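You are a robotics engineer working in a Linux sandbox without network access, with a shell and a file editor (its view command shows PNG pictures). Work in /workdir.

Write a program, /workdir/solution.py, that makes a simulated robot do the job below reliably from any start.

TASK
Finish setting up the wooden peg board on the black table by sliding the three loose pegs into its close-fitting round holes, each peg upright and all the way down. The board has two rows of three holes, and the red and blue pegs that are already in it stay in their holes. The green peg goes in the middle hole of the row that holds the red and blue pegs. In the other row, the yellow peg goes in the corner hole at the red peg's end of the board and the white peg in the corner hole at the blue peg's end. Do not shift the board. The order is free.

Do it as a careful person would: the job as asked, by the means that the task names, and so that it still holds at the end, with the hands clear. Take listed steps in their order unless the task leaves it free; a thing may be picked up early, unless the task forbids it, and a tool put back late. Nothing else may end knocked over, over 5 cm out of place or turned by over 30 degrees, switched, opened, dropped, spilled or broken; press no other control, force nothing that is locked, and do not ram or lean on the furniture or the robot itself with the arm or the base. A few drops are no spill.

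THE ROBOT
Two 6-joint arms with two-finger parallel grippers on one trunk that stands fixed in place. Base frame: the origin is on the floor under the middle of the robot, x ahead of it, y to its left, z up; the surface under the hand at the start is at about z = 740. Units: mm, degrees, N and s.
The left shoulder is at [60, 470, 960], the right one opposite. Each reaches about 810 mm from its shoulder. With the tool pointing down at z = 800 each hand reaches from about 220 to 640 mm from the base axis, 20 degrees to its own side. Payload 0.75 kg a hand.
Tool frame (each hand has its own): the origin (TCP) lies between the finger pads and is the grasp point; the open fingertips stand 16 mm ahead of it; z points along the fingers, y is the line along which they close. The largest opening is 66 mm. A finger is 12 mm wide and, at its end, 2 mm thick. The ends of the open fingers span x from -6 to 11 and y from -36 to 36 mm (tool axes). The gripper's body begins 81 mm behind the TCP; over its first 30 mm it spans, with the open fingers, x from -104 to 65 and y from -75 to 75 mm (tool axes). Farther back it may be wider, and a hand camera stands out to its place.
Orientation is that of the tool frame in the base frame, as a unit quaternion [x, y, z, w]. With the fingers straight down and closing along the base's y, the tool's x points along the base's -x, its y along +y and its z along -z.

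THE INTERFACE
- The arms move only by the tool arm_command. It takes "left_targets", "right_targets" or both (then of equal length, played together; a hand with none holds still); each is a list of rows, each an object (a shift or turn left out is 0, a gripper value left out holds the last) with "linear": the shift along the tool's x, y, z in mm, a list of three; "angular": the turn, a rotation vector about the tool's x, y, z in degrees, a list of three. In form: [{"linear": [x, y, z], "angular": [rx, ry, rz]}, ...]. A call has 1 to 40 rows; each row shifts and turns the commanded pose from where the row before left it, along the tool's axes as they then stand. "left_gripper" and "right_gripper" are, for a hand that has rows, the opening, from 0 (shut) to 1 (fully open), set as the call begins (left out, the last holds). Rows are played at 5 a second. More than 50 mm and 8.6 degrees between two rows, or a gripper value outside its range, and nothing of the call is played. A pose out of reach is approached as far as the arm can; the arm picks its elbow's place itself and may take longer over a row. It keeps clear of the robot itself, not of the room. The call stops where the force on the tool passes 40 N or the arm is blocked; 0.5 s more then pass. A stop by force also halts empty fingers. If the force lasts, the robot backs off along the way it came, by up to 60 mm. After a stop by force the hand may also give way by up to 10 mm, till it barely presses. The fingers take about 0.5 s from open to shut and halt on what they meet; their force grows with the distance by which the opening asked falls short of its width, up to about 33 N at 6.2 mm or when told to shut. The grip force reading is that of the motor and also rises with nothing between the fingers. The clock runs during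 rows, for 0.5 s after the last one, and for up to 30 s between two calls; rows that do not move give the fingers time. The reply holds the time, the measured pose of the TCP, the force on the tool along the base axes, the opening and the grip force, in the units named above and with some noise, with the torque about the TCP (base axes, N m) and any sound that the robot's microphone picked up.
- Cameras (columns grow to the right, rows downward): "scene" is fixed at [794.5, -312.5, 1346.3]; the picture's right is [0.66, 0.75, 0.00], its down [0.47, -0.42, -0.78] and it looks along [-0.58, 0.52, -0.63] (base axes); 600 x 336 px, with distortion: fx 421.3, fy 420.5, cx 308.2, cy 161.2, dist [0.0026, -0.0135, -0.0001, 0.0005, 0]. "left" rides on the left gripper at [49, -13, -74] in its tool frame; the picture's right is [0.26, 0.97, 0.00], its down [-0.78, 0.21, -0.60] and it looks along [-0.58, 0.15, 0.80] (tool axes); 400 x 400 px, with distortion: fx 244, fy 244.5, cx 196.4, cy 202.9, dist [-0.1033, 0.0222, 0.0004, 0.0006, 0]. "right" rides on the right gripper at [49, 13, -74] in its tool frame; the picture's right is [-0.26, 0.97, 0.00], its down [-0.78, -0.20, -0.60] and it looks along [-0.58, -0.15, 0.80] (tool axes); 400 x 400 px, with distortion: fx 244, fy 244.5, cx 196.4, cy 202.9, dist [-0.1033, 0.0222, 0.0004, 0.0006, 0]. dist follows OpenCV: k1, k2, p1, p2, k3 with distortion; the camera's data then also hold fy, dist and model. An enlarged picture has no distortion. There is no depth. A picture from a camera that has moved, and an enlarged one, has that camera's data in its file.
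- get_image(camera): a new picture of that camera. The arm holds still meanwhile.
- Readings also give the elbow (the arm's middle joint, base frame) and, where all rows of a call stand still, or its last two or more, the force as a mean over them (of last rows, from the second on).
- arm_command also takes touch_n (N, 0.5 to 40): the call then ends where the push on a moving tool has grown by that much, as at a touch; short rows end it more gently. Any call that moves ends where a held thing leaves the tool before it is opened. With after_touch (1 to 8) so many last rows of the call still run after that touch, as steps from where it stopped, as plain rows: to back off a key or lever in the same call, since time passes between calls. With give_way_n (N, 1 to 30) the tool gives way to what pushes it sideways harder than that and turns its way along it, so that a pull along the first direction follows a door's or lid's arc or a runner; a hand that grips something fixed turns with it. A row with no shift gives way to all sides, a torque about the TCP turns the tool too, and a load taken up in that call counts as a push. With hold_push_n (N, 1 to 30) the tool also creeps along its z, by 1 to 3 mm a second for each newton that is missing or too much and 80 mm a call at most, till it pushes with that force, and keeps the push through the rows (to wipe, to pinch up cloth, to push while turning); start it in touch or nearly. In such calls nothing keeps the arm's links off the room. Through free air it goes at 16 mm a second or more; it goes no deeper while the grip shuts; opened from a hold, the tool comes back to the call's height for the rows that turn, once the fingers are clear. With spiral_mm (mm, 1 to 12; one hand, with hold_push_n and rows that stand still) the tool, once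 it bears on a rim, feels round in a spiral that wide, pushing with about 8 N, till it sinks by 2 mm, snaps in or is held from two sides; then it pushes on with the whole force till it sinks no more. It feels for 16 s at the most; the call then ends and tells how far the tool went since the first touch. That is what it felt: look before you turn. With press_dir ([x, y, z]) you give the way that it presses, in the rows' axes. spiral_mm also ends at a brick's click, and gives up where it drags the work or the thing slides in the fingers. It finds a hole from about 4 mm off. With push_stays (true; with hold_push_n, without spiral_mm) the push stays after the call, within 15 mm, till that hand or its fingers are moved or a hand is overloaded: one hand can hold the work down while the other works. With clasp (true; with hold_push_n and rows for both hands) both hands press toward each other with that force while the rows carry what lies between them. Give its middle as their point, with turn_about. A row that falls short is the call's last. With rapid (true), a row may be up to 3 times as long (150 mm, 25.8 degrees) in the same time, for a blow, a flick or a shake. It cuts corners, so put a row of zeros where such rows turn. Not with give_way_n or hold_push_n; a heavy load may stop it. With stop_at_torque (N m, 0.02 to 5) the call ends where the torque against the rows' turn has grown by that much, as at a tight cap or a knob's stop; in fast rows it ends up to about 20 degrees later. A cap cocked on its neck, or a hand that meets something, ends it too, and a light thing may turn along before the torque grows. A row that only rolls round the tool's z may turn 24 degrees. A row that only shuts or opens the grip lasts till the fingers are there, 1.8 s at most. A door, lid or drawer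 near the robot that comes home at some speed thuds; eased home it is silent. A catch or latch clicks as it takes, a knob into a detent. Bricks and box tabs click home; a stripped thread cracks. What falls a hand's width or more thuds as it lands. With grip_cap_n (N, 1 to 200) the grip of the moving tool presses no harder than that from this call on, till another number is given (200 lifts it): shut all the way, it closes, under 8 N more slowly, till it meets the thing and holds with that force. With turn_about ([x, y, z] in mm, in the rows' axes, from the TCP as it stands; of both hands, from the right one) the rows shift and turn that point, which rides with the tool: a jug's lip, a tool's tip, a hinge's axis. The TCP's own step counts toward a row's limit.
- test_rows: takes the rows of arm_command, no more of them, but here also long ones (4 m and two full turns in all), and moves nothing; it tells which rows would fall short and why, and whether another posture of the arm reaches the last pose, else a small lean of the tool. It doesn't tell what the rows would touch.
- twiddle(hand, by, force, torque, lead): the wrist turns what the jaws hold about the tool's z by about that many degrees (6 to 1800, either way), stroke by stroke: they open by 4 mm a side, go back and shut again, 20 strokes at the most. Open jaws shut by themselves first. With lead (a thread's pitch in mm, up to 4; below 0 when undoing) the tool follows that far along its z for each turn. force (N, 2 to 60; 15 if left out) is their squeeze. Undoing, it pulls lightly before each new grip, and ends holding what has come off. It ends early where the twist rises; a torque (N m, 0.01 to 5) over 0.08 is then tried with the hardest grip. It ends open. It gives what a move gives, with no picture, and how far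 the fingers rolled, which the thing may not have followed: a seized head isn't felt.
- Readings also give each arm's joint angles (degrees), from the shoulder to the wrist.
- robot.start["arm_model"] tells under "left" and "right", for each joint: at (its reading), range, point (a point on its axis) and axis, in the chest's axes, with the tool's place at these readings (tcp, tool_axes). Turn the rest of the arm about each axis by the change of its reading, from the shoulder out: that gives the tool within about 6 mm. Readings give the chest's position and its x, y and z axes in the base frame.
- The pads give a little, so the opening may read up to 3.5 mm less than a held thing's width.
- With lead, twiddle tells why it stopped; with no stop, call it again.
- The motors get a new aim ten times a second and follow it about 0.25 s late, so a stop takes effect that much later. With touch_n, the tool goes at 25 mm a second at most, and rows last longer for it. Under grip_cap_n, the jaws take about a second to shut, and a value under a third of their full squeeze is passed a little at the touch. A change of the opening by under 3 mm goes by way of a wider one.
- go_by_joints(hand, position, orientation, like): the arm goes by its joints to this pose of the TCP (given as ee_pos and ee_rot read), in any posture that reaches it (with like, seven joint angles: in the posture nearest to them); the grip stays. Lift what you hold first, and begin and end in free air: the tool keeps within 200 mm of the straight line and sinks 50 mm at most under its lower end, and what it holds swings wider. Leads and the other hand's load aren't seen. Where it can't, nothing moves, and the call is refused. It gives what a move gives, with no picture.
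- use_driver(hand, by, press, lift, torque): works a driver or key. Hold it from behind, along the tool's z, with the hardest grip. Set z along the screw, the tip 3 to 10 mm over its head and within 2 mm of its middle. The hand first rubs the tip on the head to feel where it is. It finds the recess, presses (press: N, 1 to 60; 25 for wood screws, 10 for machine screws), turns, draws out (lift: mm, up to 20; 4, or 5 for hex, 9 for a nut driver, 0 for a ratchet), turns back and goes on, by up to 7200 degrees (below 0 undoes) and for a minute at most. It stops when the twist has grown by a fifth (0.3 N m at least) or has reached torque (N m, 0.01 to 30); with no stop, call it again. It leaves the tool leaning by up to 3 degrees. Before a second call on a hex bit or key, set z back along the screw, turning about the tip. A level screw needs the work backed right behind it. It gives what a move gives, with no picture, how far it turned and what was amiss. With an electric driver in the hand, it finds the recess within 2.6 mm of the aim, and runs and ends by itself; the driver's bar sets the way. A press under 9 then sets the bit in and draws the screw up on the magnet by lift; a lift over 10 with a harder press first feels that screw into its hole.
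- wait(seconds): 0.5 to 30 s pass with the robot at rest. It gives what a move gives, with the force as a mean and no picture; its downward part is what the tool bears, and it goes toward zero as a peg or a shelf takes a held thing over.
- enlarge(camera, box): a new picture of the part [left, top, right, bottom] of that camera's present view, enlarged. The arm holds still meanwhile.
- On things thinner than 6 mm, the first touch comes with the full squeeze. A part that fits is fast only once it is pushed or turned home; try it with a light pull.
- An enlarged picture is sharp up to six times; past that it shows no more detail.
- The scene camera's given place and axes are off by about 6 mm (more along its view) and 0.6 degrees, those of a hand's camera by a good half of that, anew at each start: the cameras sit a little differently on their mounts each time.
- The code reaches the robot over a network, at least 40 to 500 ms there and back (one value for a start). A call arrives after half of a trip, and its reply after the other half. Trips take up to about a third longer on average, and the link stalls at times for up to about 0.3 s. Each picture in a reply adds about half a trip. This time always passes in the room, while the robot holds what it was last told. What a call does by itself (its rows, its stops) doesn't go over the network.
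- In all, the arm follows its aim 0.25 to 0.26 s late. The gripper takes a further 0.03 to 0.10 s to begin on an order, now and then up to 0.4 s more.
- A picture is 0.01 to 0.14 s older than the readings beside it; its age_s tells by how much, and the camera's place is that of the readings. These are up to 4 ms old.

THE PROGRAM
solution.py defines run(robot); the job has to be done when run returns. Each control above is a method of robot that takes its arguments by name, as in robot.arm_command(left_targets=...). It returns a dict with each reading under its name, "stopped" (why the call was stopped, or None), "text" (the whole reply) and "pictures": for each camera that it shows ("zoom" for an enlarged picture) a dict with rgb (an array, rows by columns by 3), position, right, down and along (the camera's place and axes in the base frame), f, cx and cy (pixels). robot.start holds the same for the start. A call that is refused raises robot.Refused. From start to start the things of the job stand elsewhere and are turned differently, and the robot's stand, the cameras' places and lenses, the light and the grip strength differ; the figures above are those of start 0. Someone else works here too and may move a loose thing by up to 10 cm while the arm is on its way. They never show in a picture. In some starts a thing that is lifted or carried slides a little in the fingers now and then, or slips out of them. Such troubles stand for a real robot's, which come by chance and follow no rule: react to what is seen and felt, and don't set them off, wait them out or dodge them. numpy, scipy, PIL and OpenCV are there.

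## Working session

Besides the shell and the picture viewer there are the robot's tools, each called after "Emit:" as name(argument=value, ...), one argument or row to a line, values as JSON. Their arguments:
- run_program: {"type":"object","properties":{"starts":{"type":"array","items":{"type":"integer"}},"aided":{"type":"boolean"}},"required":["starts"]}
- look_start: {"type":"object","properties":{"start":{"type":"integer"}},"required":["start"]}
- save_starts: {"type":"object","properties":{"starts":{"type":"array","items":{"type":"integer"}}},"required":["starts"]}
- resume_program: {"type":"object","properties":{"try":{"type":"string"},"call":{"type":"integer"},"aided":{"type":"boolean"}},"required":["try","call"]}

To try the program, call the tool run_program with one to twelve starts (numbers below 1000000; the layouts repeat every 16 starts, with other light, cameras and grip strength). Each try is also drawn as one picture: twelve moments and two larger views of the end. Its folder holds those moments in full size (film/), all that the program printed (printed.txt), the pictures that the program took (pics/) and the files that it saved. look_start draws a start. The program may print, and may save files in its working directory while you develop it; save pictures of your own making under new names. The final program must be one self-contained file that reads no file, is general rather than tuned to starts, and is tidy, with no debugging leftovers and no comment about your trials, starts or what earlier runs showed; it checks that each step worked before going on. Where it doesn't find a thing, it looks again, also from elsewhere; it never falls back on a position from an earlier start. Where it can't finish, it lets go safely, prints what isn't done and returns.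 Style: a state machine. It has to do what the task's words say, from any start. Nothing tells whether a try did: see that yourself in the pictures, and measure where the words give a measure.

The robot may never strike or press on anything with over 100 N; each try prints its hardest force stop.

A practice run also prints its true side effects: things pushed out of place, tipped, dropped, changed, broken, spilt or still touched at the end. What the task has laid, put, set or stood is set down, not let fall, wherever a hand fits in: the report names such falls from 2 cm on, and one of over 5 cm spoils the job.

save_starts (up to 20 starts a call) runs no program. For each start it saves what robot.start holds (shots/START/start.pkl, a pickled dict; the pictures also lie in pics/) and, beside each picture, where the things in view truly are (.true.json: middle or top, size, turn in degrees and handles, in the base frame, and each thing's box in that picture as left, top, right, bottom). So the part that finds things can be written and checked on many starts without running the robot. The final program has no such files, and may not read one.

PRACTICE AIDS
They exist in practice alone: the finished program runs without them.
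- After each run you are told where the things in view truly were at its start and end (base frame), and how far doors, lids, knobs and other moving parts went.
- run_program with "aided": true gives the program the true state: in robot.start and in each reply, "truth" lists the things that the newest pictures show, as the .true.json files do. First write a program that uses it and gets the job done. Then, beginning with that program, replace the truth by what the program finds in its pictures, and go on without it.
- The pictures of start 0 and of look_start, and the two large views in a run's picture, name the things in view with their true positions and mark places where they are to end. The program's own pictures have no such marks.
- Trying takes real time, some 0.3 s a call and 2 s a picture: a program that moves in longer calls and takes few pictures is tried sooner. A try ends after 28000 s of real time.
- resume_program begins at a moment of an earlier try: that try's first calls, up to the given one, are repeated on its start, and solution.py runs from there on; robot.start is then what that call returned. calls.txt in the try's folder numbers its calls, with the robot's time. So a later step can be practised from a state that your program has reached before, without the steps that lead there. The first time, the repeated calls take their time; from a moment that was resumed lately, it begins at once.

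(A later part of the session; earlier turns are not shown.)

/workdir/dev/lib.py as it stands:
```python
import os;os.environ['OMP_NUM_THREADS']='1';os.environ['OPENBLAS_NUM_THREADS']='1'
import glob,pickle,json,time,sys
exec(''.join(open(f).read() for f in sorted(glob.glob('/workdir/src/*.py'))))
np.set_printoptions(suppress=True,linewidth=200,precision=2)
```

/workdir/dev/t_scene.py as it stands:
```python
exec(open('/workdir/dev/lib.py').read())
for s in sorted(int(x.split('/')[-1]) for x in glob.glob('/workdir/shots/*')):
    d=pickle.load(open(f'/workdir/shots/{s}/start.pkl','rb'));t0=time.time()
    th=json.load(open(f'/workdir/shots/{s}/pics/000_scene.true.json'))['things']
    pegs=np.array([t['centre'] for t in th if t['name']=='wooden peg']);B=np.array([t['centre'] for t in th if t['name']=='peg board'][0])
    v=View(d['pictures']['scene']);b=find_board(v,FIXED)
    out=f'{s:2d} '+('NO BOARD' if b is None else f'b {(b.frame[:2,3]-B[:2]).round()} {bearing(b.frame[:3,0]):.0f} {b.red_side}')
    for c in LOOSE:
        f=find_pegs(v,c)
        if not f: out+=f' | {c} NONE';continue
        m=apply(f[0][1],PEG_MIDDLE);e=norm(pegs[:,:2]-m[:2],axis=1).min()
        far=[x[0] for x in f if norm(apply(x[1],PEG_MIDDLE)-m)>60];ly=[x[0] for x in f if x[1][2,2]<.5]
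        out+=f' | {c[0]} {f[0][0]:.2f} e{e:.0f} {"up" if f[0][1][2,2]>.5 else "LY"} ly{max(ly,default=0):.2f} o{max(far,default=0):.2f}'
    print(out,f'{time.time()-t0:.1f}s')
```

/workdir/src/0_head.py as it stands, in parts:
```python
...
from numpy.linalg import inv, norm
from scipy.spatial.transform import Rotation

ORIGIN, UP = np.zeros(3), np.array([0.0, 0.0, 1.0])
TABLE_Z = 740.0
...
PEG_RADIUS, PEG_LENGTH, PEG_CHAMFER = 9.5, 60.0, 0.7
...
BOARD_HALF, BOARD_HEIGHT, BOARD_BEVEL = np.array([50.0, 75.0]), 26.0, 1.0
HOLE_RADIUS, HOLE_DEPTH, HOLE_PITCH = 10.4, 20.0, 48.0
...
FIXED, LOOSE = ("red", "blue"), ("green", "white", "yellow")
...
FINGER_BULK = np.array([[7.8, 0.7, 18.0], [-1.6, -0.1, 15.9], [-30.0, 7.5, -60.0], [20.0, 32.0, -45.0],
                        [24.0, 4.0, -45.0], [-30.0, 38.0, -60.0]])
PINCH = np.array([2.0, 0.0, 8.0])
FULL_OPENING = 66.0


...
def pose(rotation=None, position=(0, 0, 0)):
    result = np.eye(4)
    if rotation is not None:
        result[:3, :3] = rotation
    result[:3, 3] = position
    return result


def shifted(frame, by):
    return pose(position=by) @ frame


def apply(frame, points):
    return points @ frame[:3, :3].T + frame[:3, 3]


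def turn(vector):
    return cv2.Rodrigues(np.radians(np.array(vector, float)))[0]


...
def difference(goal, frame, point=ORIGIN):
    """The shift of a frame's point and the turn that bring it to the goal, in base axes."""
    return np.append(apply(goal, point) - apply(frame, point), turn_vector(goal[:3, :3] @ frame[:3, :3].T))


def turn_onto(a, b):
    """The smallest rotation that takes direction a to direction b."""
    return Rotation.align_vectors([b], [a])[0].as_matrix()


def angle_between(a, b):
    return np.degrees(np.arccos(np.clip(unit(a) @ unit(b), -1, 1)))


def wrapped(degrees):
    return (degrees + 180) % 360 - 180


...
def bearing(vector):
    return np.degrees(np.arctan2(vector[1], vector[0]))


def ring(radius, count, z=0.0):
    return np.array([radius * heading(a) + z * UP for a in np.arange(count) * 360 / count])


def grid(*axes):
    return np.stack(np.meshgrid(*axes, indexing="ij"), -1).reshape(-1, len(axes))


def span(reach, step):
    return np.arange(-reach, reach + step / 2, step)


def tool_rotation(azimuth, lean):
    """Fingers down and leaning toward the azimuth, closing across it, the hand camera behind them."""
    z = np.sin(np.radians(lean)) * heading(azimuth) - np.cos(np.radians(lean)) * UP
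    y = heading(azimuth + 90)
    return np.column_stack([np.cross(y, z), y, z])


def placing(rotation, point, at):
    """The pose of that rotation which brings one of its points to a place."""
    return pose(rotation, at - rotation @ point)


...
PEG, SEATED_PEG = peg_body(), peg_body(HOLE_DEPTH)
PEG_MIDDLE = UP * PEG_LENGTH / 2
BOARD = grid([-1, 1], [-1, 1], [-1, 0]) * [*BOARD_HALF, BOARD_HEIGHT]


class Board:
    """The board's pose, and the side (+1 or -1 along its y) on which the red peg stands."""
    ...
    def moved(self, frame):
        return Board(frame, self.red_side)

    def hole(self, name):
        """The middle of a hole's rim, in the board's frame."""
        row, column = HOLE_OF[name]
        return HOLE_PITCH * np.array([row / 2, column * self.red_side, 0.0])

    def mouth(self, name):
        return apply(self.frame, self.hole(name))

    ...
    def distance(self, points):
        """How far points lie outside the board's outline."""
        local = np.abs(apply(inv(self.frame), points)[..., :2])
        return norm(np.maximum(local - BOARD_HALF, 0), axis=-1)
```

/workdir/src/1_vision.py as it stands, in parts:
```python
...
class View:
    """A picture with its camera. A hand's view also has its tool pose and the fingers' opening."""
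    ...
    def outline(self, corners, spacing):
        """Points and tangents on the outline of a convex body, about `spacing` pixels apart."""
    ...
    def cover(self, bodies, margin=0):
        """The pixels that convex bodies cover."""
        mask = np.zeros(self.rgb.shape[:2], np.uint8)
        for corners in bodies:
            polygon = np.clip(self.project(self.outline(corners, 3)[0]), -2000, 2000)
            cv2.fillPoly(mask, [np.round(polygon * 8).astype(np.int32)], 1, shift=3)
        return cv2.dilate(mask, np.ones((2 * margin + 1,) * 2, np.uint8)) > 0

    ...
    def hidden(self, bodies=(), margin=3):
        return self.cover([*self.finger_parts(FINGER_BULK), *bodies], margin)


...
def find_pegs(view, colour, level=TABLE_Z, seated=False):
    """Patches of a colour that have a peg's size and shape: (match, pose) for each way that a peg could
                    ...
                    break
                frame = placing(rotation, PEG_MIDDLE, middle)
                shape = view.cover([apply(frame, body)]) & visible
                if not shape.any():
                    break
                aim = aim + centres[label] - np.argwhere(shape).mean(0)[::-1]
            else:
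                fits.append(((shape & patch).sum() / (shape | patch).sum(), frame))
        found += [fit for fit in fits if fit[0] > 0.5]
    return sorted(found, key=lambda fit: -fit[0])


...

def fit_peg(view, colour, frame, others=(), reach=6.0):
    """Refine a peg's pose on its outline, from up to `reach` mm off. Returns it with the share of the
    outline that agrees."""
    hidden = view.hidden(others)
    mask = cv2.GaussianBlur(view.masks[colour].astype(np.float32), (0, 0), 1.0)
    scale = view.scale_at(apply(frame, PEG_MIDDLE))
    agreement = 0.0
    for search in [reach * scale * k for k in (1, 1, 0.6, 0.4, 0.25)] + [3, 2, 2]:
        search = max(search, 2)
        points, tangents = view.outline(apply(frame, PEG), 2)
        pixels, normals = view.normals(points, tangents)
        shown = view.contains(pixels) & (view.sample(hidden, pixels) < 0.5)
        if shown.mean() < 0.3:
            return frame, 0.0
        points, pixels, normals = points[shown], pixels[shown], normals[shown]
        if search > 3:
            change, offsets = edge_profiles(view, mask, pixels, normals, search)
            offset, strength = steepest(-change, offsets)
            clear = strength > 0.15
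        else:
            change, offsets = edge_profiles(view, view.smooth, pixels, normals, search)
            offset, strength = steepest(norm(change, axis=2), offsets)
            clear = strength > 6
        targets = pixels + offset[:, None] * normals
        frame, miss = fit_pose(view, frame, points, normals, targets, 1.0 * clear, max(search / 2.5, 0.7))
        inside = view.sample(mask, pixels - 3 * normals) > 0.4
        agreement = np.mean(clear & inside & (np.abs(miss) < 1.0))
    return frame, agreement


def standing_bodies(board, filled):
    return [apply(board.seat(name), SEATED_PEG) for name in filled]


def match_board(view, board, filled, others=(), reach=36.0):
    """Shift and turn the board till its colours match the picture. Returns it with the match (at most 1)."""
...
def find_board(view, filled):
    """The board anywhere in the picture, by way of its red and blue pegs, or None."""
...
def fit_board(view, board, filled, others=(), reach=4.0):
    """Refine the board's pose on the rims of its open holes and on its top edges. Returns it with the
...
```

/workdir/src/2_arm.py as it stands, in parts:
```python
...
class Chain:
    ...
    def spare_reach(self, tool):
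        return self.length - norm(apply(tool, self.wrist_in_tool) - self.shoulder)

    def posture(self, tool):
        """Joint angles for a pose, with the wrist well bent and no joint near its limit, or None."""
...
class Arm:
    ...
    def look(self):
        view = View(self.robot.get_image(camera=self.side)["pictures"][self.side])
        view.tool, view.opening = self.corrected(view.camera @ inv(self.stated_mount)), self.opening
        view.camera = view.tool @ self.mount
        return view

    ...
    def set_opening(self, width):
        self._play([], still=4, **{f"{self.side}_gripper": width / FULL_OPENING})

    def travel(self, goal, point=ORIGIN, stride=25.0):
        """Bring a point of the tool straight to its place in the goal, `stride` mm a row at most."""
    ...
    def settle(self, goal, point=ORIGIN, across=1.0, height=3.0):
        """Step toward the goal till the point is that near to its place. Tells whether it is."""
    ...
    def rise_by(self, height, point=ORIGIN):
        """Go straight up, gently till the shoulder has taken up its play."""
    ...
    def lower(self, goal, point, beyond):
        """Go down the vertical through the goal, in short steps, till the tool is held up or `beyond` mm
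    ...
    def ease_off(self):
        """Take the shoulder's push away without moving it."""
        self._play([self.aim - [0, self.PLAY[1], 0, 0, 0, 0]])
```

```bash
cd /workdir && cat > src/3_layout.py <<'EOF'


# ---------------------------------------------------------------- what stands where, and how to get at it

def middle(frame):
    return apply(frame, PEG_MIDDLE)


def stands(frame):
    return abs(frame[2, 2]) > 0.7


def grip_at(lean):
    """A peg's pose in the tool frame, when it is held near its top by a tool of that lean."""
    return inv(placing(tool_rotation(0, lean), PINCH, HOLD_HEIGHT * UP))


def other_way_up(frame):
    return frame @ pose(turn([0, 180, 0]), PEG_LENGTH * UP)


class Layout:
    """The board, the pegs in it, and the loose pegs as last seen."""

    def __init__(self):
        self.board, self.seated, self.loose = None, list(FIXED), {}

    def missing(self):
        return [colour for colour in LOOSE if colour not in self.seated]

    def pegs(self, but=None):
        return ([self.board.seat(name) for name in self.seated]
                + [frame for colour, frame in self.loose.items() if colour != but])

    def level_at(self, point):
        on_board = self.board is not None and self.board.distance(point) == 0
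        return TABLE_Z + BOARD_HEIGHT * on_board

    def candidates(self, view, colour):
        """Poses in which the view may show that peg, on the table or on the board, the best first."""
        found = [(match + 0.08 * stands(frame), frame)
                 for level in (TABLE_Z, TABLE_Z + BOARD_HEIGHT) for match, frame in find_pegs(view, colour, level)
                 if match > 0.4 and self.level_at(middle(frame)) == level
                 and np.all((WORK_AREA[0] < middle(frame)[:2]) & (middle(frame)[:2] < WORK_AREA[1]))]
        return [frame for _, frame in sorted(found, key=lambda fit: -fit[0])]

    def clearance(self, tool, opening, colour):
        """The gap between a hand and everything but that peg."""
        finger = FINGER_POINTS + [0, opening / 2, 0]
        points = np.vstack([apply(tool, finger), apply(tool, finger * [1, -1, 1]), apply(tool, PALM_POINTS) - 8 * UP])
        if points[:, 2].min() < TABLE_Z - 4:
            return 0.0
        gaps = [norm(np.maximum(points[:, [0, 2]] - SHELF_EDGE, 0), axis=1),
                self.board.distance(points[points[:, 2] < TABLE_Z + BOARD_HEIGHT - 4])]
        for frame in self.pegs(but=colour):
            local = apply(inv(frame), points) - PEG_MIDDLE
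            outside = np.column_stack([norm(local[:, :2], axis=1), np.abs(local[:, 2])]) - [PEG_RADIUS, PEG_LENGTH / 2]
            gaps.append(norm(np.maximum(outside, 0), axis=1))
        return np.concatenate(gaps).min()

    def best_tool(self, chain, colour, frame, grip, opening):
        """The cost and the pose of the best way to hold a peg at `frame` with that grip."""
        options = []
        for spin in range(0, 360, 10 if stands(frame) else 180):
            tool = frame @ pose(turn(spin * UP)) @ inv(grip)
            spare = chain.spare_reach(tool)
            if spare > LEAST_SPARE_REACH and tool[2, 2] < 0:
                gap = self.clearance(tool, opening, colour)
                askew = abs(wrapped(bearing(tool[:3, 1]) - 90 - bearing(tool[:3, 3] - chain.shoulder)))
                if gap > 1.5:
                    options.append((0.15 * max(0, 70 - spare) + 1.5 * max(0, 14 - gap) + 0.06 * askew, tool))
        options.sort(key=lambda option: option[0])
        return next((option for option in options if chain.posture(option[1]) is not None), (np.inf, None))

    def route(self, start, goal, colour):
        """A way for a hanging peg, round the other pegs: its corners, from start to goal."""
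        posts = np.array([middle(frame) for frame in self.pegs(but=colour)]) * [1, 1, 0] + goal[2] * UP
        nodes = np.vstack([start, goal, *(post + ring(1.15 * ROUTE_GAP, 10) for post in posts)])
        share = np.linspace(0, 1, 24)[:, None]
        lines = nodes[:, None, None] + share * (nodes[None, :, None] - nodes[:, None, None])
        gaps = np.min([norm(lines - post, axis=-1) for post in posts], axis=0)
        crowding = (np.maximum(ROUTE_GAP - gaps, 0) ** 2).mean(-1)
        costs = norm(nodes[:, None] - nodes, axis=-1) * (1 + crowding / 10) + 8
        towards = shortest_path(costs, indices=1, return_predecessors=True)[1]
        way = [0]
        while way[-1] != 1:
            way.append(towards[way[-1]])
        return nodes[way]
EOF
cat > src/4_job.py <<'EOF'


# ---------------------------------------------------------------- the job

class Job:
    """The state machine. Each state does one step, checks it and returns the next state."""

    def __init__(self, robot):
        self.robot = robot
        self.arms = [Arm(robot, side) for side in ("left", "right")]
        self.layout = Layout()
        self.scene_error = np.zeros(3)
        self.surveys, self.attempts = 0, dict.fromkeys(LOOSE, 0)
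        self.mirages, self.spots = [], []
        self.arm, self.inspector, self.colour = None, None, None
        self.grip, self.tool, self.spot = None, None, None
        self.steps = 0

    def run(self):
        state = self.survey
        while state is not None:
            try:
                state = state()
            except Interrupted as reason:
                print(f"A move was cut short: {reason}")
                state = self.recover

    # ------------------------------------------------------------ states

    def survey(self):
        """With the arms out of the way, find the board and the loose pegs."""
        self.surveys += 1
        if self.surveys > 10:
            return self.finish
        for arm in self.arms:
            self.park(arm)
        layout = self.layout
        layout.loose, board = {}, None
        for view in self.overviews():
            board = board or find_board(view, layout.seated)
            layout.board = board or layout.board
            self.note_pegs(view, [colour for colour in layout.missing() if colour not in layout.loose])
            if board and len(layout.loose) == len(layout.missing()):
                break
        if layout.board is None:
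            return self.survey
        self.arm = max(self.arms, key=lambda arm: arm.chain.spare_reach(self.board_lookout(arm)))
        return self.inspect

    def inspect(self):
        """Measure the board from above, and see which pegs are home."""
        arm, layout = self.arm, self.layout
        self.take_turn(arm)
        arm.travel(self.board_lookout(arm))
        view = arm.look()
        if not self.see_board(view, anywhere=True):
            return self.survey
        layout.seated = [*FIXED, *(colour for colour in LOOSE if is_seated(view, layout.board, colour, layout.seated))]
        layout.loose = {colour: frame for colour, frame in layout.loose.items() if colour not in layout.seated}
        self.inspector = arm
        self.check_scene()
        return self.choose

    def choose(self):
        """Take the next peg for which there is a way."""
        layout = self.layout
        wanted = [colour for colour in layout.missing() if self.attempts[colour] < 8]
        if not wanted:
            return self.finish
        for colour in wanted:
            plan = colour in layout.loose and (self.direct_plan(colour, layout.loose[colour]) or self.relay_plan(colour))
            if plan:
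                self.colour, (_, self.arm, self.grip, self.tool) = colour, plan
                return self.approach if self.arm is self.inspector else self.inspect
        return self.survey

    def approach(self):
        """Come down on the peg along the fingers, looking at it on the way."""
        arm, colour = self.arm, self.colour
        self.attempts[colour] += 1
        arm.set_opening(PICK_OPENING)
        for back, allowed in ((115, 35), (50, 10), (0, 5)):
            goal = self.tool @ pose(position=-back * UP)
            arm.travel(goal, stride=25 if back > 50 else 12)
            arm.settle(goal, across=1.0 if back == 0 else 4.0, height=3.0 if back == 0 else 6.0)
            expected = self.tool @ self.grip
            frame = self.see_peg(arm.look(), expected, near=back < 100)
            if frame is None:
                self.mirages.append((colour, middle(expected)))
                return self.survey
            self.layout.loose[colour] = frame
            if norm(middle(frame) - middle(expected)) > allowed or angle_between(frame[:3, 2], expected[:3, 2]) > 20:
                self.withdraw(arm)
                return self.choose
            self.tool = self.holding(frame, self.tool)
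        return self.grasp

    def grasp(self):
        arm = self.arm
        arm.settle(self.tool, across=1.0, height=2.5)
        self.grip = inv(arm.tool) @ self.layout.loose[self.colour]
        self.grip[1, 3] -= middle(self.grip)[1]
        arm.set_opening(0)
        if not self.gripping():
            return self.recover
        frame = self.layout.loose.pop(self.colour)
        if stands(frame) and self.layout.level_at(frame[:3, 3]) == TABLE_Z:
            self.spots.append(frame[:3, 3])
        return self.lift

    def lift(self):
        """Raise the peg, see how it sits in the fingers, and decide where it can go like that."""
        arm, layout = self.arm, self.layout
        peg = arm.tool @ self.grip
        arm.rise_by((CARRY_Z if stands(peg) else TURNING_Z) - peg[2, 3], self.grip[:3, 3])
        if not self.watch():
            return self.recover
        self.steps, self.spot, self.tool = 0, None, None
        if angle_between(self.grip[:3, 2], -UP) < LEANS[-1] + 8:
            seat = layout.board.seat(self.colour)
            self.tool = layout.best_tool(arm.chain, self.colour, seat, self.grip, PLACE_OPENING)[1]
        if self.tool is None:
            _, self.spot, self.tool = self.best_spot(arm, self.colour, self.grip, peg)
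        return self.recover if self.tool is None else self.carry

    def carry(self):
        """One leg of the way, low over the table and round the other pegs."""
        arm, foot = self.arm, self.grip[:3, 3]
        peg = arm.tool @ self.grip
        place = self.layout.board.mouth(self.colour) if self.spot is None else self.spot
        place = np.append(place[:2], CARRY_Z)
        final = self.holding(pose(position=place), self.tool)
        self.steps += 1
        if self.steps > 20:
            return self.recover
        if not stands(peg):
            arm.travel(shifted(final, (TURNING_Z - CARRY_Z - PEG_LENGTH / 2) * UP), middle(self.grip), stride=12)
        elif norm(place[:2] - peg[:2, 3]) < 6:
            self.steps = 0
            return self.align if self.spot is None else self.set_down
        else:
            way = self.layout.route(np.append(peg[:2, 3], CARRY_Z), place, self.colour)
            legs = norm(np.diff(way, axis=0), axis=1)
            length = min(legs[0], 70.0)
            turning = turn(difference(final, arm.tool)[3:] * length / legs.sum())
            goal = placing(turning @ arm.tool[:3, :3], foot, way[0] + (way[1] - way[0]) * length / legs[0])
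            arm.travel(goal, foot, stride=12)
            arm.settle(goal, foot, across=4.0, height=4.0)
        return self.carry if self.watch() else self.recover

    def align(self):
        """Bring the peg's foot just over the hole, till the camera finds no more to correct."""
        arm = self.arm
        for _ in range(6):
            goal = self.holding(pose(position=self.layout.board.mouth(self.colour) + HOVER_GAP * UP), arm.tool)
            arm.settle(goal, self.grip[:3, 3], across=0.4, height=2.5)
            if not self.watch():
                return self.recover
            peg = arm.tool @ self.grip
            miss = peg[:3, 3] - self.layout.board.mouth(self.colour)
            if norm(miss[:2]) > 12:
                return self.lift
            if self.board_seen and norm(miss[:2]) < 0.8 and angle_between(peg[:3, 2], UP) < 2.5:
                break
        return self.insert

    def insert(self):
        """Lower the peg till it bears on something: the hole's bottom, or else its rim."""
        arm, foot = self.arm, self.grip[:3, 3]
        short = arm.lower(self.holding(self.layout.board.seat(self.colour), arm.tool), foot, beyond=5.0)
        if short < 4:
            self.layout.seated.append(self.colour)
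            return self.release
        self.steps += 1
        arm.rise_by(HOLE_DEPTH + 2 * HOVER_GAP - short, foot)
        return self.align if self.steps < 8 else self.recover

    def set_down(self):
        """Stand the peg on the table, to take it anew from there."""
        arm, foot = self.arm, self.grip[:3, 3]
        goal = self.holding(pose(position=self.spot), arm.tool)
        arm.settle(shifted(goal, 15 * UP), foot, across=3.0, height=5.0)
        arm.lower(goal, foot, beyond=12.0)
        self.layout.loose[self.colour] = pose(position=self.spot)
        return self.release

    def release(self):
        arm = self.arm
        arm.ease_off()
        arm.set_opening(PLACE_OPENING)
        self.withdraw(arm)
        return self.inspect

    def recover(self):
        """After a mishap: put down what is still held, let go, back away and look anew."""
        arm = self.arm
        if arm is not None:
            if self.gripping():
                arm.lower(shifted(arm.tool, (TABLE_Z - (arm.tool @ self.grip)[2, 3]) * UP), ORIGIN, beyond=10.0)
                arm.ease_off()
            arm.set_opening(PLACE_OPENING)
            self.withdraw(arm)
        return self.survey

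    def finish(self):
        for arm in self.arms:
            self.park(arm)
        for colour in self.layout.missing():
            print(f"Not done: the {colour} peg is not in its hole.")
        return None

    # ------------------------------------------------------------ moving

    def withdraw(self, arm):
        height = FREE_Z - arm.tool[2, 3]
        if height > 5:
            arm.rise_by(height)

    def park(self, arm):
        place = arm.chain.shoulder * [0, 0.96, 0] + [330, 0, 1000]
        if norm(arm.tool[:3, 3] - place) > 40:
            self.withdraw(arm)
            arm.travel(pose(tool_rotation(0, 0), place))

    def take_turn(self, arm):
        for other in self.arms:
            if other is not arm:
                self.park(other)

    def board_lookout(self, arm):
        centre = self.layout.board.frame[:3, 3]
        for lean in range(5, 50, 5):
            tool = placing(tool_rotation(bearing(centre - arm.chain.shoulder), lean), np.array([-20, 0, 150]), centre)
            if arm.chain.spare_reach(tool) > 30:
                break
        return tool

    def holding(self, frame, like):
        """The tool pose, turned as little as can be from `like`, that has the gripped peg at `frame`."""
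        rotation = turn_onto(like[:3, :3] @ self.grip[:3, 2], frame[:3, 2]) @ like[:3, :3]
        return placing(rotation, self.grip[:3, 3], frame[:3, 3])

    def gripping(self):
        return 13 < self.arm.opening < 23

    # ------------------------------------------------------------ planning

    def direct_plan(self, colour, frame):
        """(cost, arm, grip, tool pose) to take a standing peg so that it can go straight into its hole."""
        layout, plans = self.layout, []
        for arm, lean in itertools.product(self.arms, LEANS if stands(frame) else ()):
            grip = grip_at(lean)
            taking, tool = layout.best_tool(arm.chain, colour, frame, grip, PICK_OPENING)
            if tool is not None:
                putting = layout.best_tool(arm.chain, colour, layout.board.seat(colour), grip, PLACE_OPENING)[0]
                plans.append((0.5 * taking + putting + 0.25 * lean, arm, grip, tool))
        return cheapest(plans)

    def relay_plan(self, colour):
        """(cost, arm, grip, tool pose) to take a peg so that it can be stood in a better place."""
        frame, plans = self.layout.loose[colour], []
        ends = [frame] if stands(frame) else [frame, other_way_up(frame)]
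        for arm, end, lean in itertools.product(self.arms, ends, (15, 30, 45, 55) if stands(frame) else (55, 65)):
            grip = grip_at(lean)
            taking, tool = self.layout.best_tool(arm.chain, colour, end, grip, PICK_OPENING)
            if tool is not None:
                plans.append((taking + self.best_spot(arm, colour, grip, frame)[0] + 0.1 * lean, arm, grip, tool))
        return cheapest(plans)

    def best_spot(self, arm, colour, grip, origin):
        return np.inf, None, None

    # ------------------------------------------------------------ looking

    def scene(self):
        view = View(self.robot.get_image(camera="scene")["pictures"]["scene"])
        view.camera = shifted(view.camera, -self.scene_error)
        return view

    def overviews(self):
        """The scene camera's view, then the hand cameras' from several places."""
        yield self.scene()
        for arm in self.arms:
            self.take_turn(arm)
            side = np.sign(arm.chain.shoulder[1])
            for x, y in ((290, 260), (290, 20), (470, 120), (470, 300)):
                arm.travel(pose(tool_rotation(0, 0), [x, side * y, 980]))
                yield arm.look()

    def note_pegs(self, view, colours):
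        for colour in colours:
            for frame in self.layout.candidates(view, colour):
                if sum(name == colour and norm(place - middle(frame)) < 30 for name, place in self.mirages) < 2:
                    self.layout.loose[colour] = frame
                    break

    def check_scene(self):
        """Learn the scene camera's error from the measured board, and renew the loose pegs' places."""
        view = self.scene()
        board = find_board(view, self.layout.seated)
        if board is not None:
            error = (board.frame - self.layout.board.frame)[:3, 3] * [1, 1, 0]
            self.scene_error += error
            view.camera = shifted(view.camera, -error)
        self.note_pegs(view, self.layout.missing())

    def see_board(self, view, others=(), anywhere=False):
        """Measure the board in a hand's view. Tells whether it was there."""
        layout = self.layout
        board, match = match_board(view, layout.board, layout.seated, others, reach=36.0 if anywhere else 12.0)
        if match < 0.5:
            board = find_board(view, layout.seated)
        if board is None:
            return False
        board, agreement = fit_board(view, board, layout.seated, others)
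        if agreement < 0.6 or angle_between(board.frame[:3, 2], UP) > 10:
            return False
        layout.board = board.moved(self.arm.level(view, board.frame, TABLE_Z + BOARD_HEIGHT))
        return True

    def see_peg(self, view, expected, near):
        """The pose of the chosen peg in a hand's view, or None."""
        others = [apply(frame, PEG) for frame in self.layout.pegs(but=self.colour)]
        guesses = [expected] * near + self.layout.candidates(view, self.colour)[:3]
        for guess in guesses:
            frame, agreement = fit_peg(view, self.colour, guess, in_front(view, others, guess))
            if agreement > 0.55:
                if frame[:3, 2] @ expected[:3, 2] < 0 and not stands(frame):
                    frame = other_way_up(frame)
                return resting(frame)
        return None

    def watch(self):
        """Measure the peg in the fingers, and the board if it is in view. Tells whether the peg is there."""
        if not self.gripping():
            return False
        view = self.arm.look()
        frame, agreement = fit_peg(view, self.colour, view.tool @ self.grip, reach=3.0)
        if agreement < 0.5:
            frame, agreement = fit_peg(view, self.colour, find_held_peg(view, self.colour, view.tool @ self.grip))
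        if agreement > 0.4:
            self.grip = inv(view.tool) @ frame
        self.board_seen = self.see_board(view, [apply(view.tool @ self.grip, PEG)])
        return True


def cheapest(plans):
    return min((plan for plan in plans if plan[0] < np.inf), key=lambda plan: plan[0], default=None)


def run(robot):
    Job(robot).run()
EOF
python3 - <<'EOF'
p='/workdir/src/0_head.py';s=open(p).read()
s=s.replace('''from scipy.spatial.transform import Rotation
''','''from scipy.sparse.csgraph import shortest_path
from scipy.spatial.transform import Rotation
''')
s=s.replace('''FULL_OPENING = 66.0
''','''FULL_OPENING, PICK_OPENING, PLACE_OPENING = 66.0, 42.0, 31.0

WORK_AREA = np.array([[190.0, -520.0], [720.0, 520.0]])
SHELF_EDGE = np.array([195.0, 835.0])
HOLD_HEIGHT, HOVER_GAP, ROUTE_GAP, LEAST_SPARE_REACH = 41.0, 6.0, 40.0, 16.0
CARRY_Z, TURNING_Z, FREE_Z = TABLE_Z + BOARD_HEIGHT + 18.0, 860.0, 880.0
LEANS = (10, 15, 20, 25, 30, 35)
''')
s=s.replace('''BOARD = grid([-1, 1], [-1, 1], [-1, 0]) * [*BOARD_HALF, BOARD_HEIGHT]
''','''BOARD = grid([-1, 1], [-1, 1], [-1, 0]) * [*BOARD_HALF, BOARD_HEIGHT]
FINGER_POINTS = np.vstack([np.linspace(a, b, 8) for a, b in itertools.combinations(FINGER_BULK, 2)])
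PALM_POINTS = grid(np.linspace(-104, 65, 13), np.linspace(-75, 75, 11), [-81, -111])
''')
open(p,'w').write(s)
p='/workdir/src/1_vision.py';s=open(p).read()
s=s.replace("found += [fit for fit in fits if fit[0] > 0.5]","found += [fit for fit in fits if fit[0] > 0.2]")
s=s.replace("def fit_peg(view, colour, frame, others=(), reach=6.0):","def fit_peg(view, colour, frame, others=(), reach=6.0, body=PEG):")
s=s.replace("view.outline(apply(frame, PEG), 2)","view.outline(apply(frame, body), 2)")
s=s.replace('''def standing_bodies(''','''def find_held_peg(view, colour, frame):
    """Where a peg has got to that has slid or swung in the fingers."""
    visible = ~view.hidden(margin=0)
    patch = view.masks[colour] & visible
    pinch = apply(view.tool, PINCH)
    trials = []
    for swing, along, across in grid(span(40, 8), span(24, 4), span(4, 4)):
        swung = placing(turn(swing * view.tool[:3, 1]), pinch, pinch) @ frame
        trial = shifted(swung, along * swung[:3, 2] + across * np.cross(view.tool[:3, 1], swung[:3, 2]))
        shape = view.cover([apply(trial, PEG[::3])]) & visible
        trials.append((2 * (shape & patch).sum() - shape.sum(), trial))
    return max(trials, key=lambda trial: trial[0])[1]


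def in_front(view, bodies, frame):
    """The bodies that are nearer to the camera than a peg."""
    eye = view.camera[:2, 3]
    return [body for body in bodies if norm(body.mean(0)[:2] - eye) < norm(apply(frame, PEG_MIDDLE)[:2] - eye)]


def standing_bodies(''')
s+='''

def is_seated(view, board, colour, filled):
    """Whether the view shows that peg upright and all the way down in its hole."""
    seat = board.seat(colour)
    others = in_front(view, standing_bodies(board, [name for name in filled if name != colour]), seat)
    frame, agreement = fit_peg(view, colour, seat, others, 4.0, SEATED_PEG)
    top = PEG_LENGTH * UP
    return agreement > 0.4 and norm(apply(frame, top) - apply(seat, top)) < 6
'''
open(p,'w').write(s)
p='/workdir/src/3_layout.py';s=open(p).read()
s=s.replace('''def grip_at(''','''def resting(frame):
    """A measured peg, set exactly upright or exactly level."""
    if stands(frame):
        return placing(np.eye(3), PEG_MIDDLE, middle(frame))
    return placing(tool_rotation(bearing(frame[:3, 2]), 90), PEG_MIDDLE, middle(frame))


def grip_at(''')
open(p,'w').write(s)
EOF
cat > dev/tail.py <<'EOF'


# ======== development hooks
import pickle as _pk, time as _tm, traceback as _tb
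np.set_printoptions(suppress=True, linewidth=220, precision=1)
_LOG = []; _T = [0.0]; _CUR = [None]; _LINES = []
def _say(*a):
    _LINES.append(f"[{_T[0]:.0f}] " + " ".join(str(x) for x in a))
def _vd(v):
    if not hasattr(v, "_id"):
        v._id = len(_LOG); _LOG.append(("view", dict(rgb=v.rgb, focal=v.focal, centre=v.centre, dist=v.distortion, camera=v.camera.copy(), tool=None if v.tool is None else v.tool.copy(), opening=v.opening)))
    return v._id
def _plain(x):
    if isinstance(x, Board): return ("Board", x.frame.copy(), x.red_side)
    if isinstance(x, (list, tuple)): return [_plain(y) for y in x]
    return x.copy() if isinstance(x, np.ndarray) else x
def _wrapf(name, fmt):
    f = globals()[name]
    def g(view, *a, **k):
        i = _vd(view); cam = view.camera.copy(); pa = _plain(a); r = f(view, *a, **k)
        _LOG.append((name, dict(view=i, camera=cam, args=pa, kw=k, res=_plain(r), state=_CUR[0], t=_T[0])))
        _say("   ", name, f"v{i}", fmt(a, r)); return r
    globals()[name] = g
_wrapf("fit_peg", lambda a, r: f"{a[0]} {r[0][:3,3]} d{r[0][:3,3]-a[1][:3,3]} ax{np.degrees(r[0][:2,2])} ag {r[1]:.2f}")
_wrapf("fit_board", lambda a, r: f"{r[0].frame[:3,3]} n{np.degrees(r[0].frame[:2,2])} yaw {bearing(r[0].frame[:3,0]):.1f} ag {r[1]:.2f}")
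_wrapf("find_board", lambda a, r: None if r is None else r.frame[:3, 3])
def _wraps(name):
    f = getattr(Job, name)
    def g(self):
        _CUR[0] = name
        _say(name, self.colour, self.arm and self.arm.side, "" if self.arm is None else f"tcp {self.arm.tool[:3,3]} w {self.arm.opening}", "" if self.grip is None else f"grip {self.grip[:3,3]} {angle_between(self.grip[:3,2],-UP):.1f}")
        if name in ("insert", "release") and self.spot is None:
            peg = self.arm.tool @ self.grip
            _say("    foot-mouth", peg[:3, 3] - self.layout.board.mouth(self.colour), "tilt", np.degrees(peg[:2, 2]))
            for extra in _EXTRA: extra(self, name)
        if name == "choose": _say("    loose", {c: (middle(f).round().tolist(), "up" if stands(f) else "LYING") for c, f in self.layout.loose.items()}, self.layout.seated[2:])
        _STATES.append(name); return f(self)
    g.__name__ = name; setattr(Job, name, g)
_STATES = []; _EXTRA = []
for _n in [n for n in "survey inspect choose approach grasp lift carry align insert set_down release recover finish turn_up nudge_free".split() if hasattr(Job, n)]: _wraps(_n)
class _Robot:
    def __init__(s, r): s._r = r; s.start = r.start; s.Refused = r.Refused; s.n = 0; s.np = 0
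    def __getattr__(s, name):
        f = getattr(s._r, name)
        def g(**k):
            rep = f(**k); s.n += 1; _T[0] = rep.get("t", _T[0]); s.np += bool(rep.get("pictures"))
            _LOG.append(("call", dict(name=name, kw=k, n=s.n, state=_CUR[0], rep={a: b for a, b in rep.items() if a not in ("pictures",)})))
            if rep.get("stopped"): _say("STOPPED", s.n, rep["stopped"])
            return rep
        return g
_run = run
def run(robot):
    r = _Robot(robot); t0 = _tm.time()
    try: _run(r)
    except Exception: print(_tb.format_exc()[-1500:])
    _pk.dump(_LOG, open("log.pkl", "wb")); open("trace.txt", "w").write("\n".join(_LINES) + "\n")
    short = dict(survey="S", inspect="i", choose="", approach="A", grasp="G", lift="L", carry="c", align="a", insert="I", set_down="D", release="R ", recover="!!", finish="F")
    print("".join(short.get(x, x) for x in _STATES), f"| calls {r.n} pics {r.np} t {_T[0]:.0f} real {_tm.time()-t0:.0f}")
EOF
cat > build.sh <<'EOF'
#!/bin/bash
cd /workdir
if [ "$1" = final ]; then cat src/*.py > solution.py; else cat src/*.py dev/tail.py $2 > solution.py; fi
python3 -m py_compile solution.py && wc -l solution.py; rm -rf __pycache__
EOF
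chmod +x build.sh; ./build.sh
cat > dev/t_plan.py <<'EOF'
exec(open('/workdir/dev/lib.py').read())
class R: pass
for s in range(16):
    d=pickle.load(open(f'/workdir/shots/{s}/start.pkl','rb'));r=R();r.start=d
    th=json.load(open(f'/workdir/shots/{s}/pics/000_scene.true.json'))['things']
    pegs=np.array([t['centre'] for t in th if t['name']=='wooden peg' and t['centre'][2]<773]);B=np.array([t['centre'] for t in th if t['name']=='peg board'][0])
    if s==0: j=Job(r)
    L=j.layout=Layout();L.board=Board(pose(position=[B[0],B[1],766]),1)
    L.loose={c:pose(position=[p[0],p[1],740]) for c,p in zip(('green','yellow','white'),pegs)}
    o=f'{s:2d}';t0=time.time()
    for c in LOOSE:
        p=j.direct_plan(c,L.loose[c])
        if p is None: o+=f' | {c} NONE'
        else:
            ch=p[1].chain;c2,t2=L.best_tool(ch,c,L.board.seat(c),p[2],PLACE_OPENING)
            az=lambda t:wrapped(bearing(t[:3,1])-90-bearing(t[:3,3]-ch.shoulder))
            o+=f' | {c[0]} {p[1].side[0]} {p[0]:.0f} lean{angle_between(p[2][:3,2],-UP):.0f} sp{ch.spare_reach(p[3]):.0f}/{ch.spare_reach(t2):.0f} gap{L.clearance(p[3],PICK_OPENING,c):.0f}/{L.clearance(t2,PLACE_OPENING,c):.0f} az{az(p[3]):.0f}/{az(t2):.0f} r{len(L.route(L.loose[c][:3,3]+44*UP,L.board.mouth(c)+18*UP,c))}'
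        L.loose.pop(c);L.seated.append(c)
    print(o,f'{time.time()-t0:.1f}s')
EOF
python3 dev/t_plan.py; python3 dev/t_scene.py | cut -c1-150
```

```text
1241 solution.py
 0 | g r 15 lean30 sp98/36 gap19/15 az-1/37 r3 | w r 4 lean15 sp135/75 gap71/16 az3/-4 r2 | y l 3 lean10 sp158/135 gap39/18 az-3/8 r2 1.1s
 1 | g l 3 lean10 sp69/177 gap38/14 az1/-10 r3 | w l 4 lean10 sp82/164 gap15/18 az-4/19 r2 | y l 3 lean10 sp271/244 gap39/18 az-2/11 r2 1.6s
 2 | g l 10 lean20 sp27/189 gap46/14 az1/-28 r3 | w l 4 lean10 sp61/147 gap15/18 az-4/20 r2 | y l 3 lean10 sp259/229 gap39/18 az0/13 r2 1.5s
 3 | g r 5 lean15 sp129/64 gap60/14 az5/4 r3 | w r 5 lean10 sp247/101 gap15/14 az4/-38 r2 | y l 4 lean10 sp278/231 gap15/14 az-2/31 r2 1.3s
 4 | g r 3 lean10 sp120/121 gap38/14 az-4/12 r3 | w r 3 lean10 sp298/189 gap86/18 az-1/-9 r2 | y l 4 lean15 sp114/70 gap48/16 az1/10 r2 1.5s
 5 | g r 9 lean20 sp109/55 gap45/14 az-5/19 r3 | w r 4 lean10 sp128/85 gap36/18 az2/-23 r2 | y l 3 lean10 sp244/209 gap39/18 az3/15 r2 1.5s
 6 | g r 3 lean10 sp212/69 gap39/14 az1/-5 r4 | w r 6 lean10 sp297/125 gap15/14 az-34/-37 r2 | y l 5 lean10 sp259/208 gap15/14 az1/33 r2 1.2s
 7 | g r 5 lean15 sp213/67 gap98/14 az2/10 r3 | w r 4 lean10 sp188/113 gap15/18 az0/-22 r2 | y l 4 lean10 sp222/183 gap45/18 az-4/17 r2 1.5s
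 8 | g l 6 lean10 sp35/217 gap74/14 az-4/-14 r3 | w l 3 lean10 sp151/211 gap16/18 az-0/15 r2 | y l 3 lean10 sp302/285 gap34/18 az1/6 r2 1.6s
 9 | g r 5 lean15 sp86/69 gap56/14 az4/10 r3 | w r 4 lean10 sp264/115 gap28/18 az-5/-22 r2 | y l 4 lean10 sp220/181 gap45/18 az-4/17 r2 1.3s
10 | g r 3 lean10 sp134/80 gap50/14 az-3/3 r3 | w r 4 lean10 sp251/144 gap15/18 az-5/-19 r2 | y l 4 lean10 sp186/144 gap45/18 az-1/19 r2 1.4s
11 | g r 9 lean15 sp95/43 gap44/14 az-1/20 r3 | w r 3 lean10 sp152/95 gap63/18 az-2/-11 r2 | y l 3 lean10 sp125/95 gap39/18 az1/11 r2 1.1s
12 | g r 10 lean30 sp91/71 gap41/15 az-2/34 r3 | w r 4 lean10 sp212/87 gap66/18 az-4/-17 r2 | y l 3 lean10 sp187/156 gap39/18 az1/12 r2 1.8s
13 | g r 3 lean10 sp76/72 gap93/14 az3/12 r3 | w r 3 lean10 sp267/140 gap90/18 az2/-8 r2 | y l 4 lean15 sp115/80 gap48/16 az-4/5 r2 1.4s
14 | g r 10 lean30 sp80/76 gap32/15 az-4/32 r2 | w r 4 lean10 sp169/90 gap33/18 az5/-20 r2 | y l 3 lean10 sp207/174 gap39/18 az2/13 r2 1.7s
15 | g r 3 lean10 sp173/105 gap59/14 az-4/-3 r3 | w r 6 lean10 sp244/162 gap14/14 az-51/-35 r2 | y l 5 lean10 sp227/172 gap15/14 az4/35 r2 1.5s
 0 b [-15.  12.] -0 1 | g 0.96 e19 up ly0.80 o0.00 | w 0.91 e20 up ly0.82 o0.70 | y 0.87 e23 up ly0.75 o0.00 0.3s
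 1 b [-5. -7.] -1 1 | g 0.83 e5 up ly0.74 o0.56 | w 0.56 e3 up ly0.45 o0.31 | y 0.91 e11 up ly0.86 o0.57 0.4s
 2 b [10. 10.] -1 1 | g 0.94 e17 up ly0.70 o0.38 | w 0.72 e1900 LY ly0.72 o0.70 | y 0.88 e18 up ly0.79 o0.30 0.8s
 3 b [ 3. 11.] 0 1 | g 0.88 e12 up ly0.48 o0.00 | w 0.86 e13 up ly0.82 o0.82 | y 0.90 e12 up ly0.84 o0.45 0.6s
 4 b [-5. -2.] 0 1 | g 0.94 e4 up ly0.81 o0.00 | w 0.83 e37 LY ly0.83 o0.55 | y 0.83 e4 up ly0.74 o0.00 0.4s
 5 b [ 3. -5.] 1 1 | g 0.92 e6 up ly0.81 o0.00 | w 0.68 e665 LY ly0.68 o0.67 | y 0.89 e7 up ly0.78 o0.00 0.6s
 6 b [-8.  6.] 2 1 | g 0.94 e5 up ly0.94 o0.72 | w 0.73 e667 LY ly0.73 o0.70 | y 0.87 e10 up ly0.71 o0.27 0.4s
 7 b [-2.  6.] 1 1 | g 0.96 e7 up ly0.85 o0.48 | w 0.68 e31 LY ly0.68 o0.64 | y 0.80 e11 up ly0.68 o0.56 0.6s
 8 b [-25.   7.] -1 1 | g 0.87 e21 up ly0.77 o0.00 | w 0.93 e30 up ly0.82 o0.45 | y 0.87 e29 up ly0.71 o0.00 0.4s
 9 b [-12.  -3.] -1 1 | g 0.91 e12 up ly0.77 o0.00 | w 0.87 e654 up ly0.86 o0.86 | y 0.91 e10 up ly0.88 o0.00 1.0s
10 b [ 2. -9.] -1 1 | g 0.94 e7 up ly0.61 o0.00 | w 0.87 e6 up ly0.63 o0.45 | y 0.83 e13 up ly0.77 o0.00 0.5s
11 b [-18.  -8.] -0 1 | g 0.94 e20 up ly0.86 o0.57 | w 0.84 e15 up ly0.83 o0.68 | y 0.84 e13 up ly0.76 o0.52 1.0s
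12 b [ 9. -1.] -1 1 | g 0.77 e12 up ly0.75 o0.00 | w 0.91 e10 up ly0.82 o0.79 | y 0.89 e11 up ly0.75 o0.00 0.3s
13 b [21. 13.] 1 1 | g 0.89 e26 up ly0.87 o0.00 | w 0.86 e27 up ly0.80 o0.67 | y 0.90 e21 up ly0.75 o0.00 0.3s
14 b [ -2. -10.] -1 1 | g 0.85 e7 up ly0.73 o0.00 | w 0.86 e932 LY ly0.86 o0.79 | y 0.85 e10 up ly0.77 o0.00 0.4s
15 b [  5. -14.] -1 1 | g 0.91 e17 up ly0.76 o0.00 | w 0.72 e1018 LY ly0.72 o0.68 | y 0.95 e15 up ly0.81 o0.00 0.5s
16 b [-9. -2.] -0 1 | g 0.92 e11 up ly0.86 o0.85 | w 0.78 e8 up ly0.71 o0.69 | y 0.89 e7 up ly0.70 o0.23 0.6s
17 b [ 5. -2.] -1 1 | g 0.86 e11 up ly0.80 o0.00 | w 0.77 e1384 LY ly0.77 o0.71 | y 0.86 e6 up ly0.85 o0.00 0.6s
18 b [2. 1.] -2 1 | g 0.87 e7 up ly0.82 o0.46 | w 0.71 e1171 LY ly0.71 o0.68 | y 0.93 e4 up ly0.86 o0.48 0.6s
19 b [ -1. -11.] -2 1 | g 0.70 e11 up ly0.57 o0.00 | w 0.80 e34 LY ly0.80 o0.63 | y 0.94 e10 up ly0.75 o0.00 0.6s
20 b [-2.  0.] 0 1 | g 0.92 e5 up ly0.87 o0.00 | w 0.85 e36 LY ly0.85 o0.43 | y 0.82 e26 LY ly0.82 o0.00 0.4s
21 b [-1. -8.] -0 1 | g 0.92 e8 up ly0.77 o0.00 | w 0.80 e8 up ly0.78 o0.65 | y 0.88 e6 up ly0.77 o0.00 0.5s
22 b [9. 7.] -1 1 | g 0.93 e15 up ly0.82 o0.00 | w 0.73 e17 LY ly0.73 o0.69 | y 0.94 e7 up ly0.83 o0.00 0.5s
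23 b [-5. -3.] 1 1 | g 0.91 e6 up ly0.73 o0.00 | w 0.74 e472 LY ly0.74 o0.74 | y 0.91 e6 up ly0.86 o0.00 0.9s
24 b [12. -1.] 2 1 | g 0.95 e17 up ly0.73 o0.00 | w 0.73 e818 LY ly0.73 o0.72 | y 0.91 e10 up ly0.84 o0.60 0.9s
25 b [-5. -5.] 1 1 | g 0.94 e7 up ly0.69 o0.00 | w 0.83 e17 up ly0.73 o0.72 | y 0.92 e7 up ly0.81 o0.32 1.2s
26 b [-4. -1.] -2 1 | g 0.88 e3 up ly0.72 o0.00 | w 0.74 e9 up ly0.62 o0.35 | y 0.86 e5 up ly0.69 o0.00 0.3s
27 b [5. 6.] 1 1 | g 0.87 e14 LY ly0.87 o0.00 | w 0.91 e5 up ly0.85 o0.77 | y 0.89 e6 up ly0.73 o0.00 0.5s
28 b [-3. -5.] -0 1 | g 0.93 e5 up ly0.91 o0.00 | w 0.74 e3 up ly0.66 o0.72 | y 0.94 e6 up ly0.77 o0.68 0.5s
29 b [-7.  4.] -1 1 | g 0.88 e11 up ly0.54 o0.00 | w 0.88 e12 up ly0.71 o0.71 | y 0.88 e10 up ly0.80 o0.00 0.5s
30 b [11. -6.] -1 1 | g 0.92 e13 up ly0.89 o0.00 | w 0.63 e727 LY ly0.63 o0.62 | y 0.89 e14 up ly0.70 o0.00 0.8s
31 b [0. 4.] 0 1 | g 0.91 e7 up ly0.83 o0.54 | w 0.62 e9 up ly0.53 o0.45 | y 0.88 e5 up ly0.83 o0.30 0.6s
32 b [ 4. -4.] 1 1 | g 0.93 e5 up ly0.54 o0.00 | w 0.83 e3 up ly0.76 o0.76 | y 0.87 e502 LY ly0.87 o0.74 0.5s
33 b [-4.  4.] 1 1 | g 0.83 e2 up ly0.73 o0.00 | w 0.75 e2 up ly0.73 o0.71 | y 0.95 e4 up ly0.87 o0.00 1.0s
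34 b [-4. 12.] 1 1 | g 0.91 e14 up ly0.85 o0.00 | w 0.74 e12 up ly0.68 o0.67 | y 0.87 e10 up ly0.77 o0.00 0.8s
35 b [9. 3.] -1 1 | g 0.83 e15 up ly0.78 o0.00 | w 0.89 e9 up ly0.80 o0.66 | y 0.85 e16 LY ly0.85 o0.00 0.4s
```

```bash
cd /workdir && cat > dev/t_white.py <<'EOF'
exec(open('/workdir/dev/lib.py').read())
ims=[]
for s in map(int,sys.argv[1:]):
    d=pickle.load(open(f'/workdir/shots/{s}/start.pkl','rb'));v=View(d['pictures']['scene'])
    th=json.load(open(f'/workdir/shots/{s}/pics/000_scene.true.json'))['things']
    t=[t for t in th if t['name']=='wooden peg' and t['centre'][2]<773][2];b=t['box']
    u,w=np.clip([(b[0]+b[2])//2,(b[1]+b[3])//2],[25,25],[575,311])
    m=np.zeros_like(v.rgb);m[v.masks['wood']]=(150,110,60);m[v.masks['white']]=255
    ims.append(cv2.resize(np.vstack([x[w-25:w+25,u-20:u+20] for x in(v.rgb,m)]),None,fx=3,fy=3,interpolation=cv2.INTER_NEAREST))
    hsv=cv2.cvtColor(v.smooth,cv2.COLOR_RGB2HSV);u,w=(b[0]+b[2])//2,(b[1]+b[3])//2
    dull=(hsv[...,1]<.25)&(hsv[...,2]<130)
    print(s,np.median(v.smooth[dull],axis=0).round(),[(int(hsv[w+3,u+k,0]),round(float(hsv[w+3,u+k,1]),2),int(hsv[w+3,u+k,2])) for k in(-4,-2,0,2,4,9)])
cv2.imwrite('/workdir/dev/b.png',np.hstack(ims)[...,::-1])
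EOF
python3 dev/t_white.py 1 2 4 5 6 7 20 22 30 31
```

```text
1 [59. 58. 55.] [(34, 0.2, 78), (35, 0.17, 96), (37, 0.16, 113), (39, 0.16, 124), (39, 0.14, 125), (40, 0.11, 39)]
2 [56. 52. 50.] [(28, 0.27, 118), (28, 0.28, 115), (27, 0.28, 109), (27, 0.28, 97), (27, 0.18, 109), (29, 0.12, 35)]
4 [57. 56. 53.] [(40, 0.15, 101), (42, 0.17, 132), (44, 0.16, 145), (44, 0.16, 151), (42, 0.16, 147), (51, 0.1, 40)]
5 [69. 61. 56.] [(26, 0.3, 125), (26, 0.33, 131), (26, 0.36, 128), (26, 0.37, 123), (26, 0.28, 123), (25, 0.2, 47)]
6 [64. 58. 54.] [(27, 0.21, 137), (29, 0.23, 140), (29, 0.24, 128), (29, 0.23, 115), (25, 0.22, 83), (21, 0.16, 36)]
7 [56. 50. 48.] [(20, 0.24, 75), (21, 0.21, 100), (22, 0.2, 132), (23, 0.19, 150), (25, 0.17, 150), (11, 0.17, 35)]
20 [49. 44. 41.] [(28, 0.25, 52), (30, 0.21, 105), (30, 0.21, 121), (29, 0.21, 119), (28, 0.22, 67), (24, 0.19, 35)]
22 [41. 41. 43.] [(26, 0.08, 68), (25, 0.12, 74), (28, 0.13, 81), (29, 0.14, 85), (33, 0.13, 86), (266, 0.04, 29)]
30 [69. 64. 61.] [(31, 0.24, 135), (31, 0.27, 148), (31, 0.26, 139), (32, 0.26, 125), (31, 0.21, 104), (25, 0.16, 49)]
31 [64. 58. 56.] [(25, 0.25, 86), (28, 0.2, 126), (29, 0.18, 160), (28, 0.16, 180), (28, 0.14, 163), (23, 0.14, 39)]
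```

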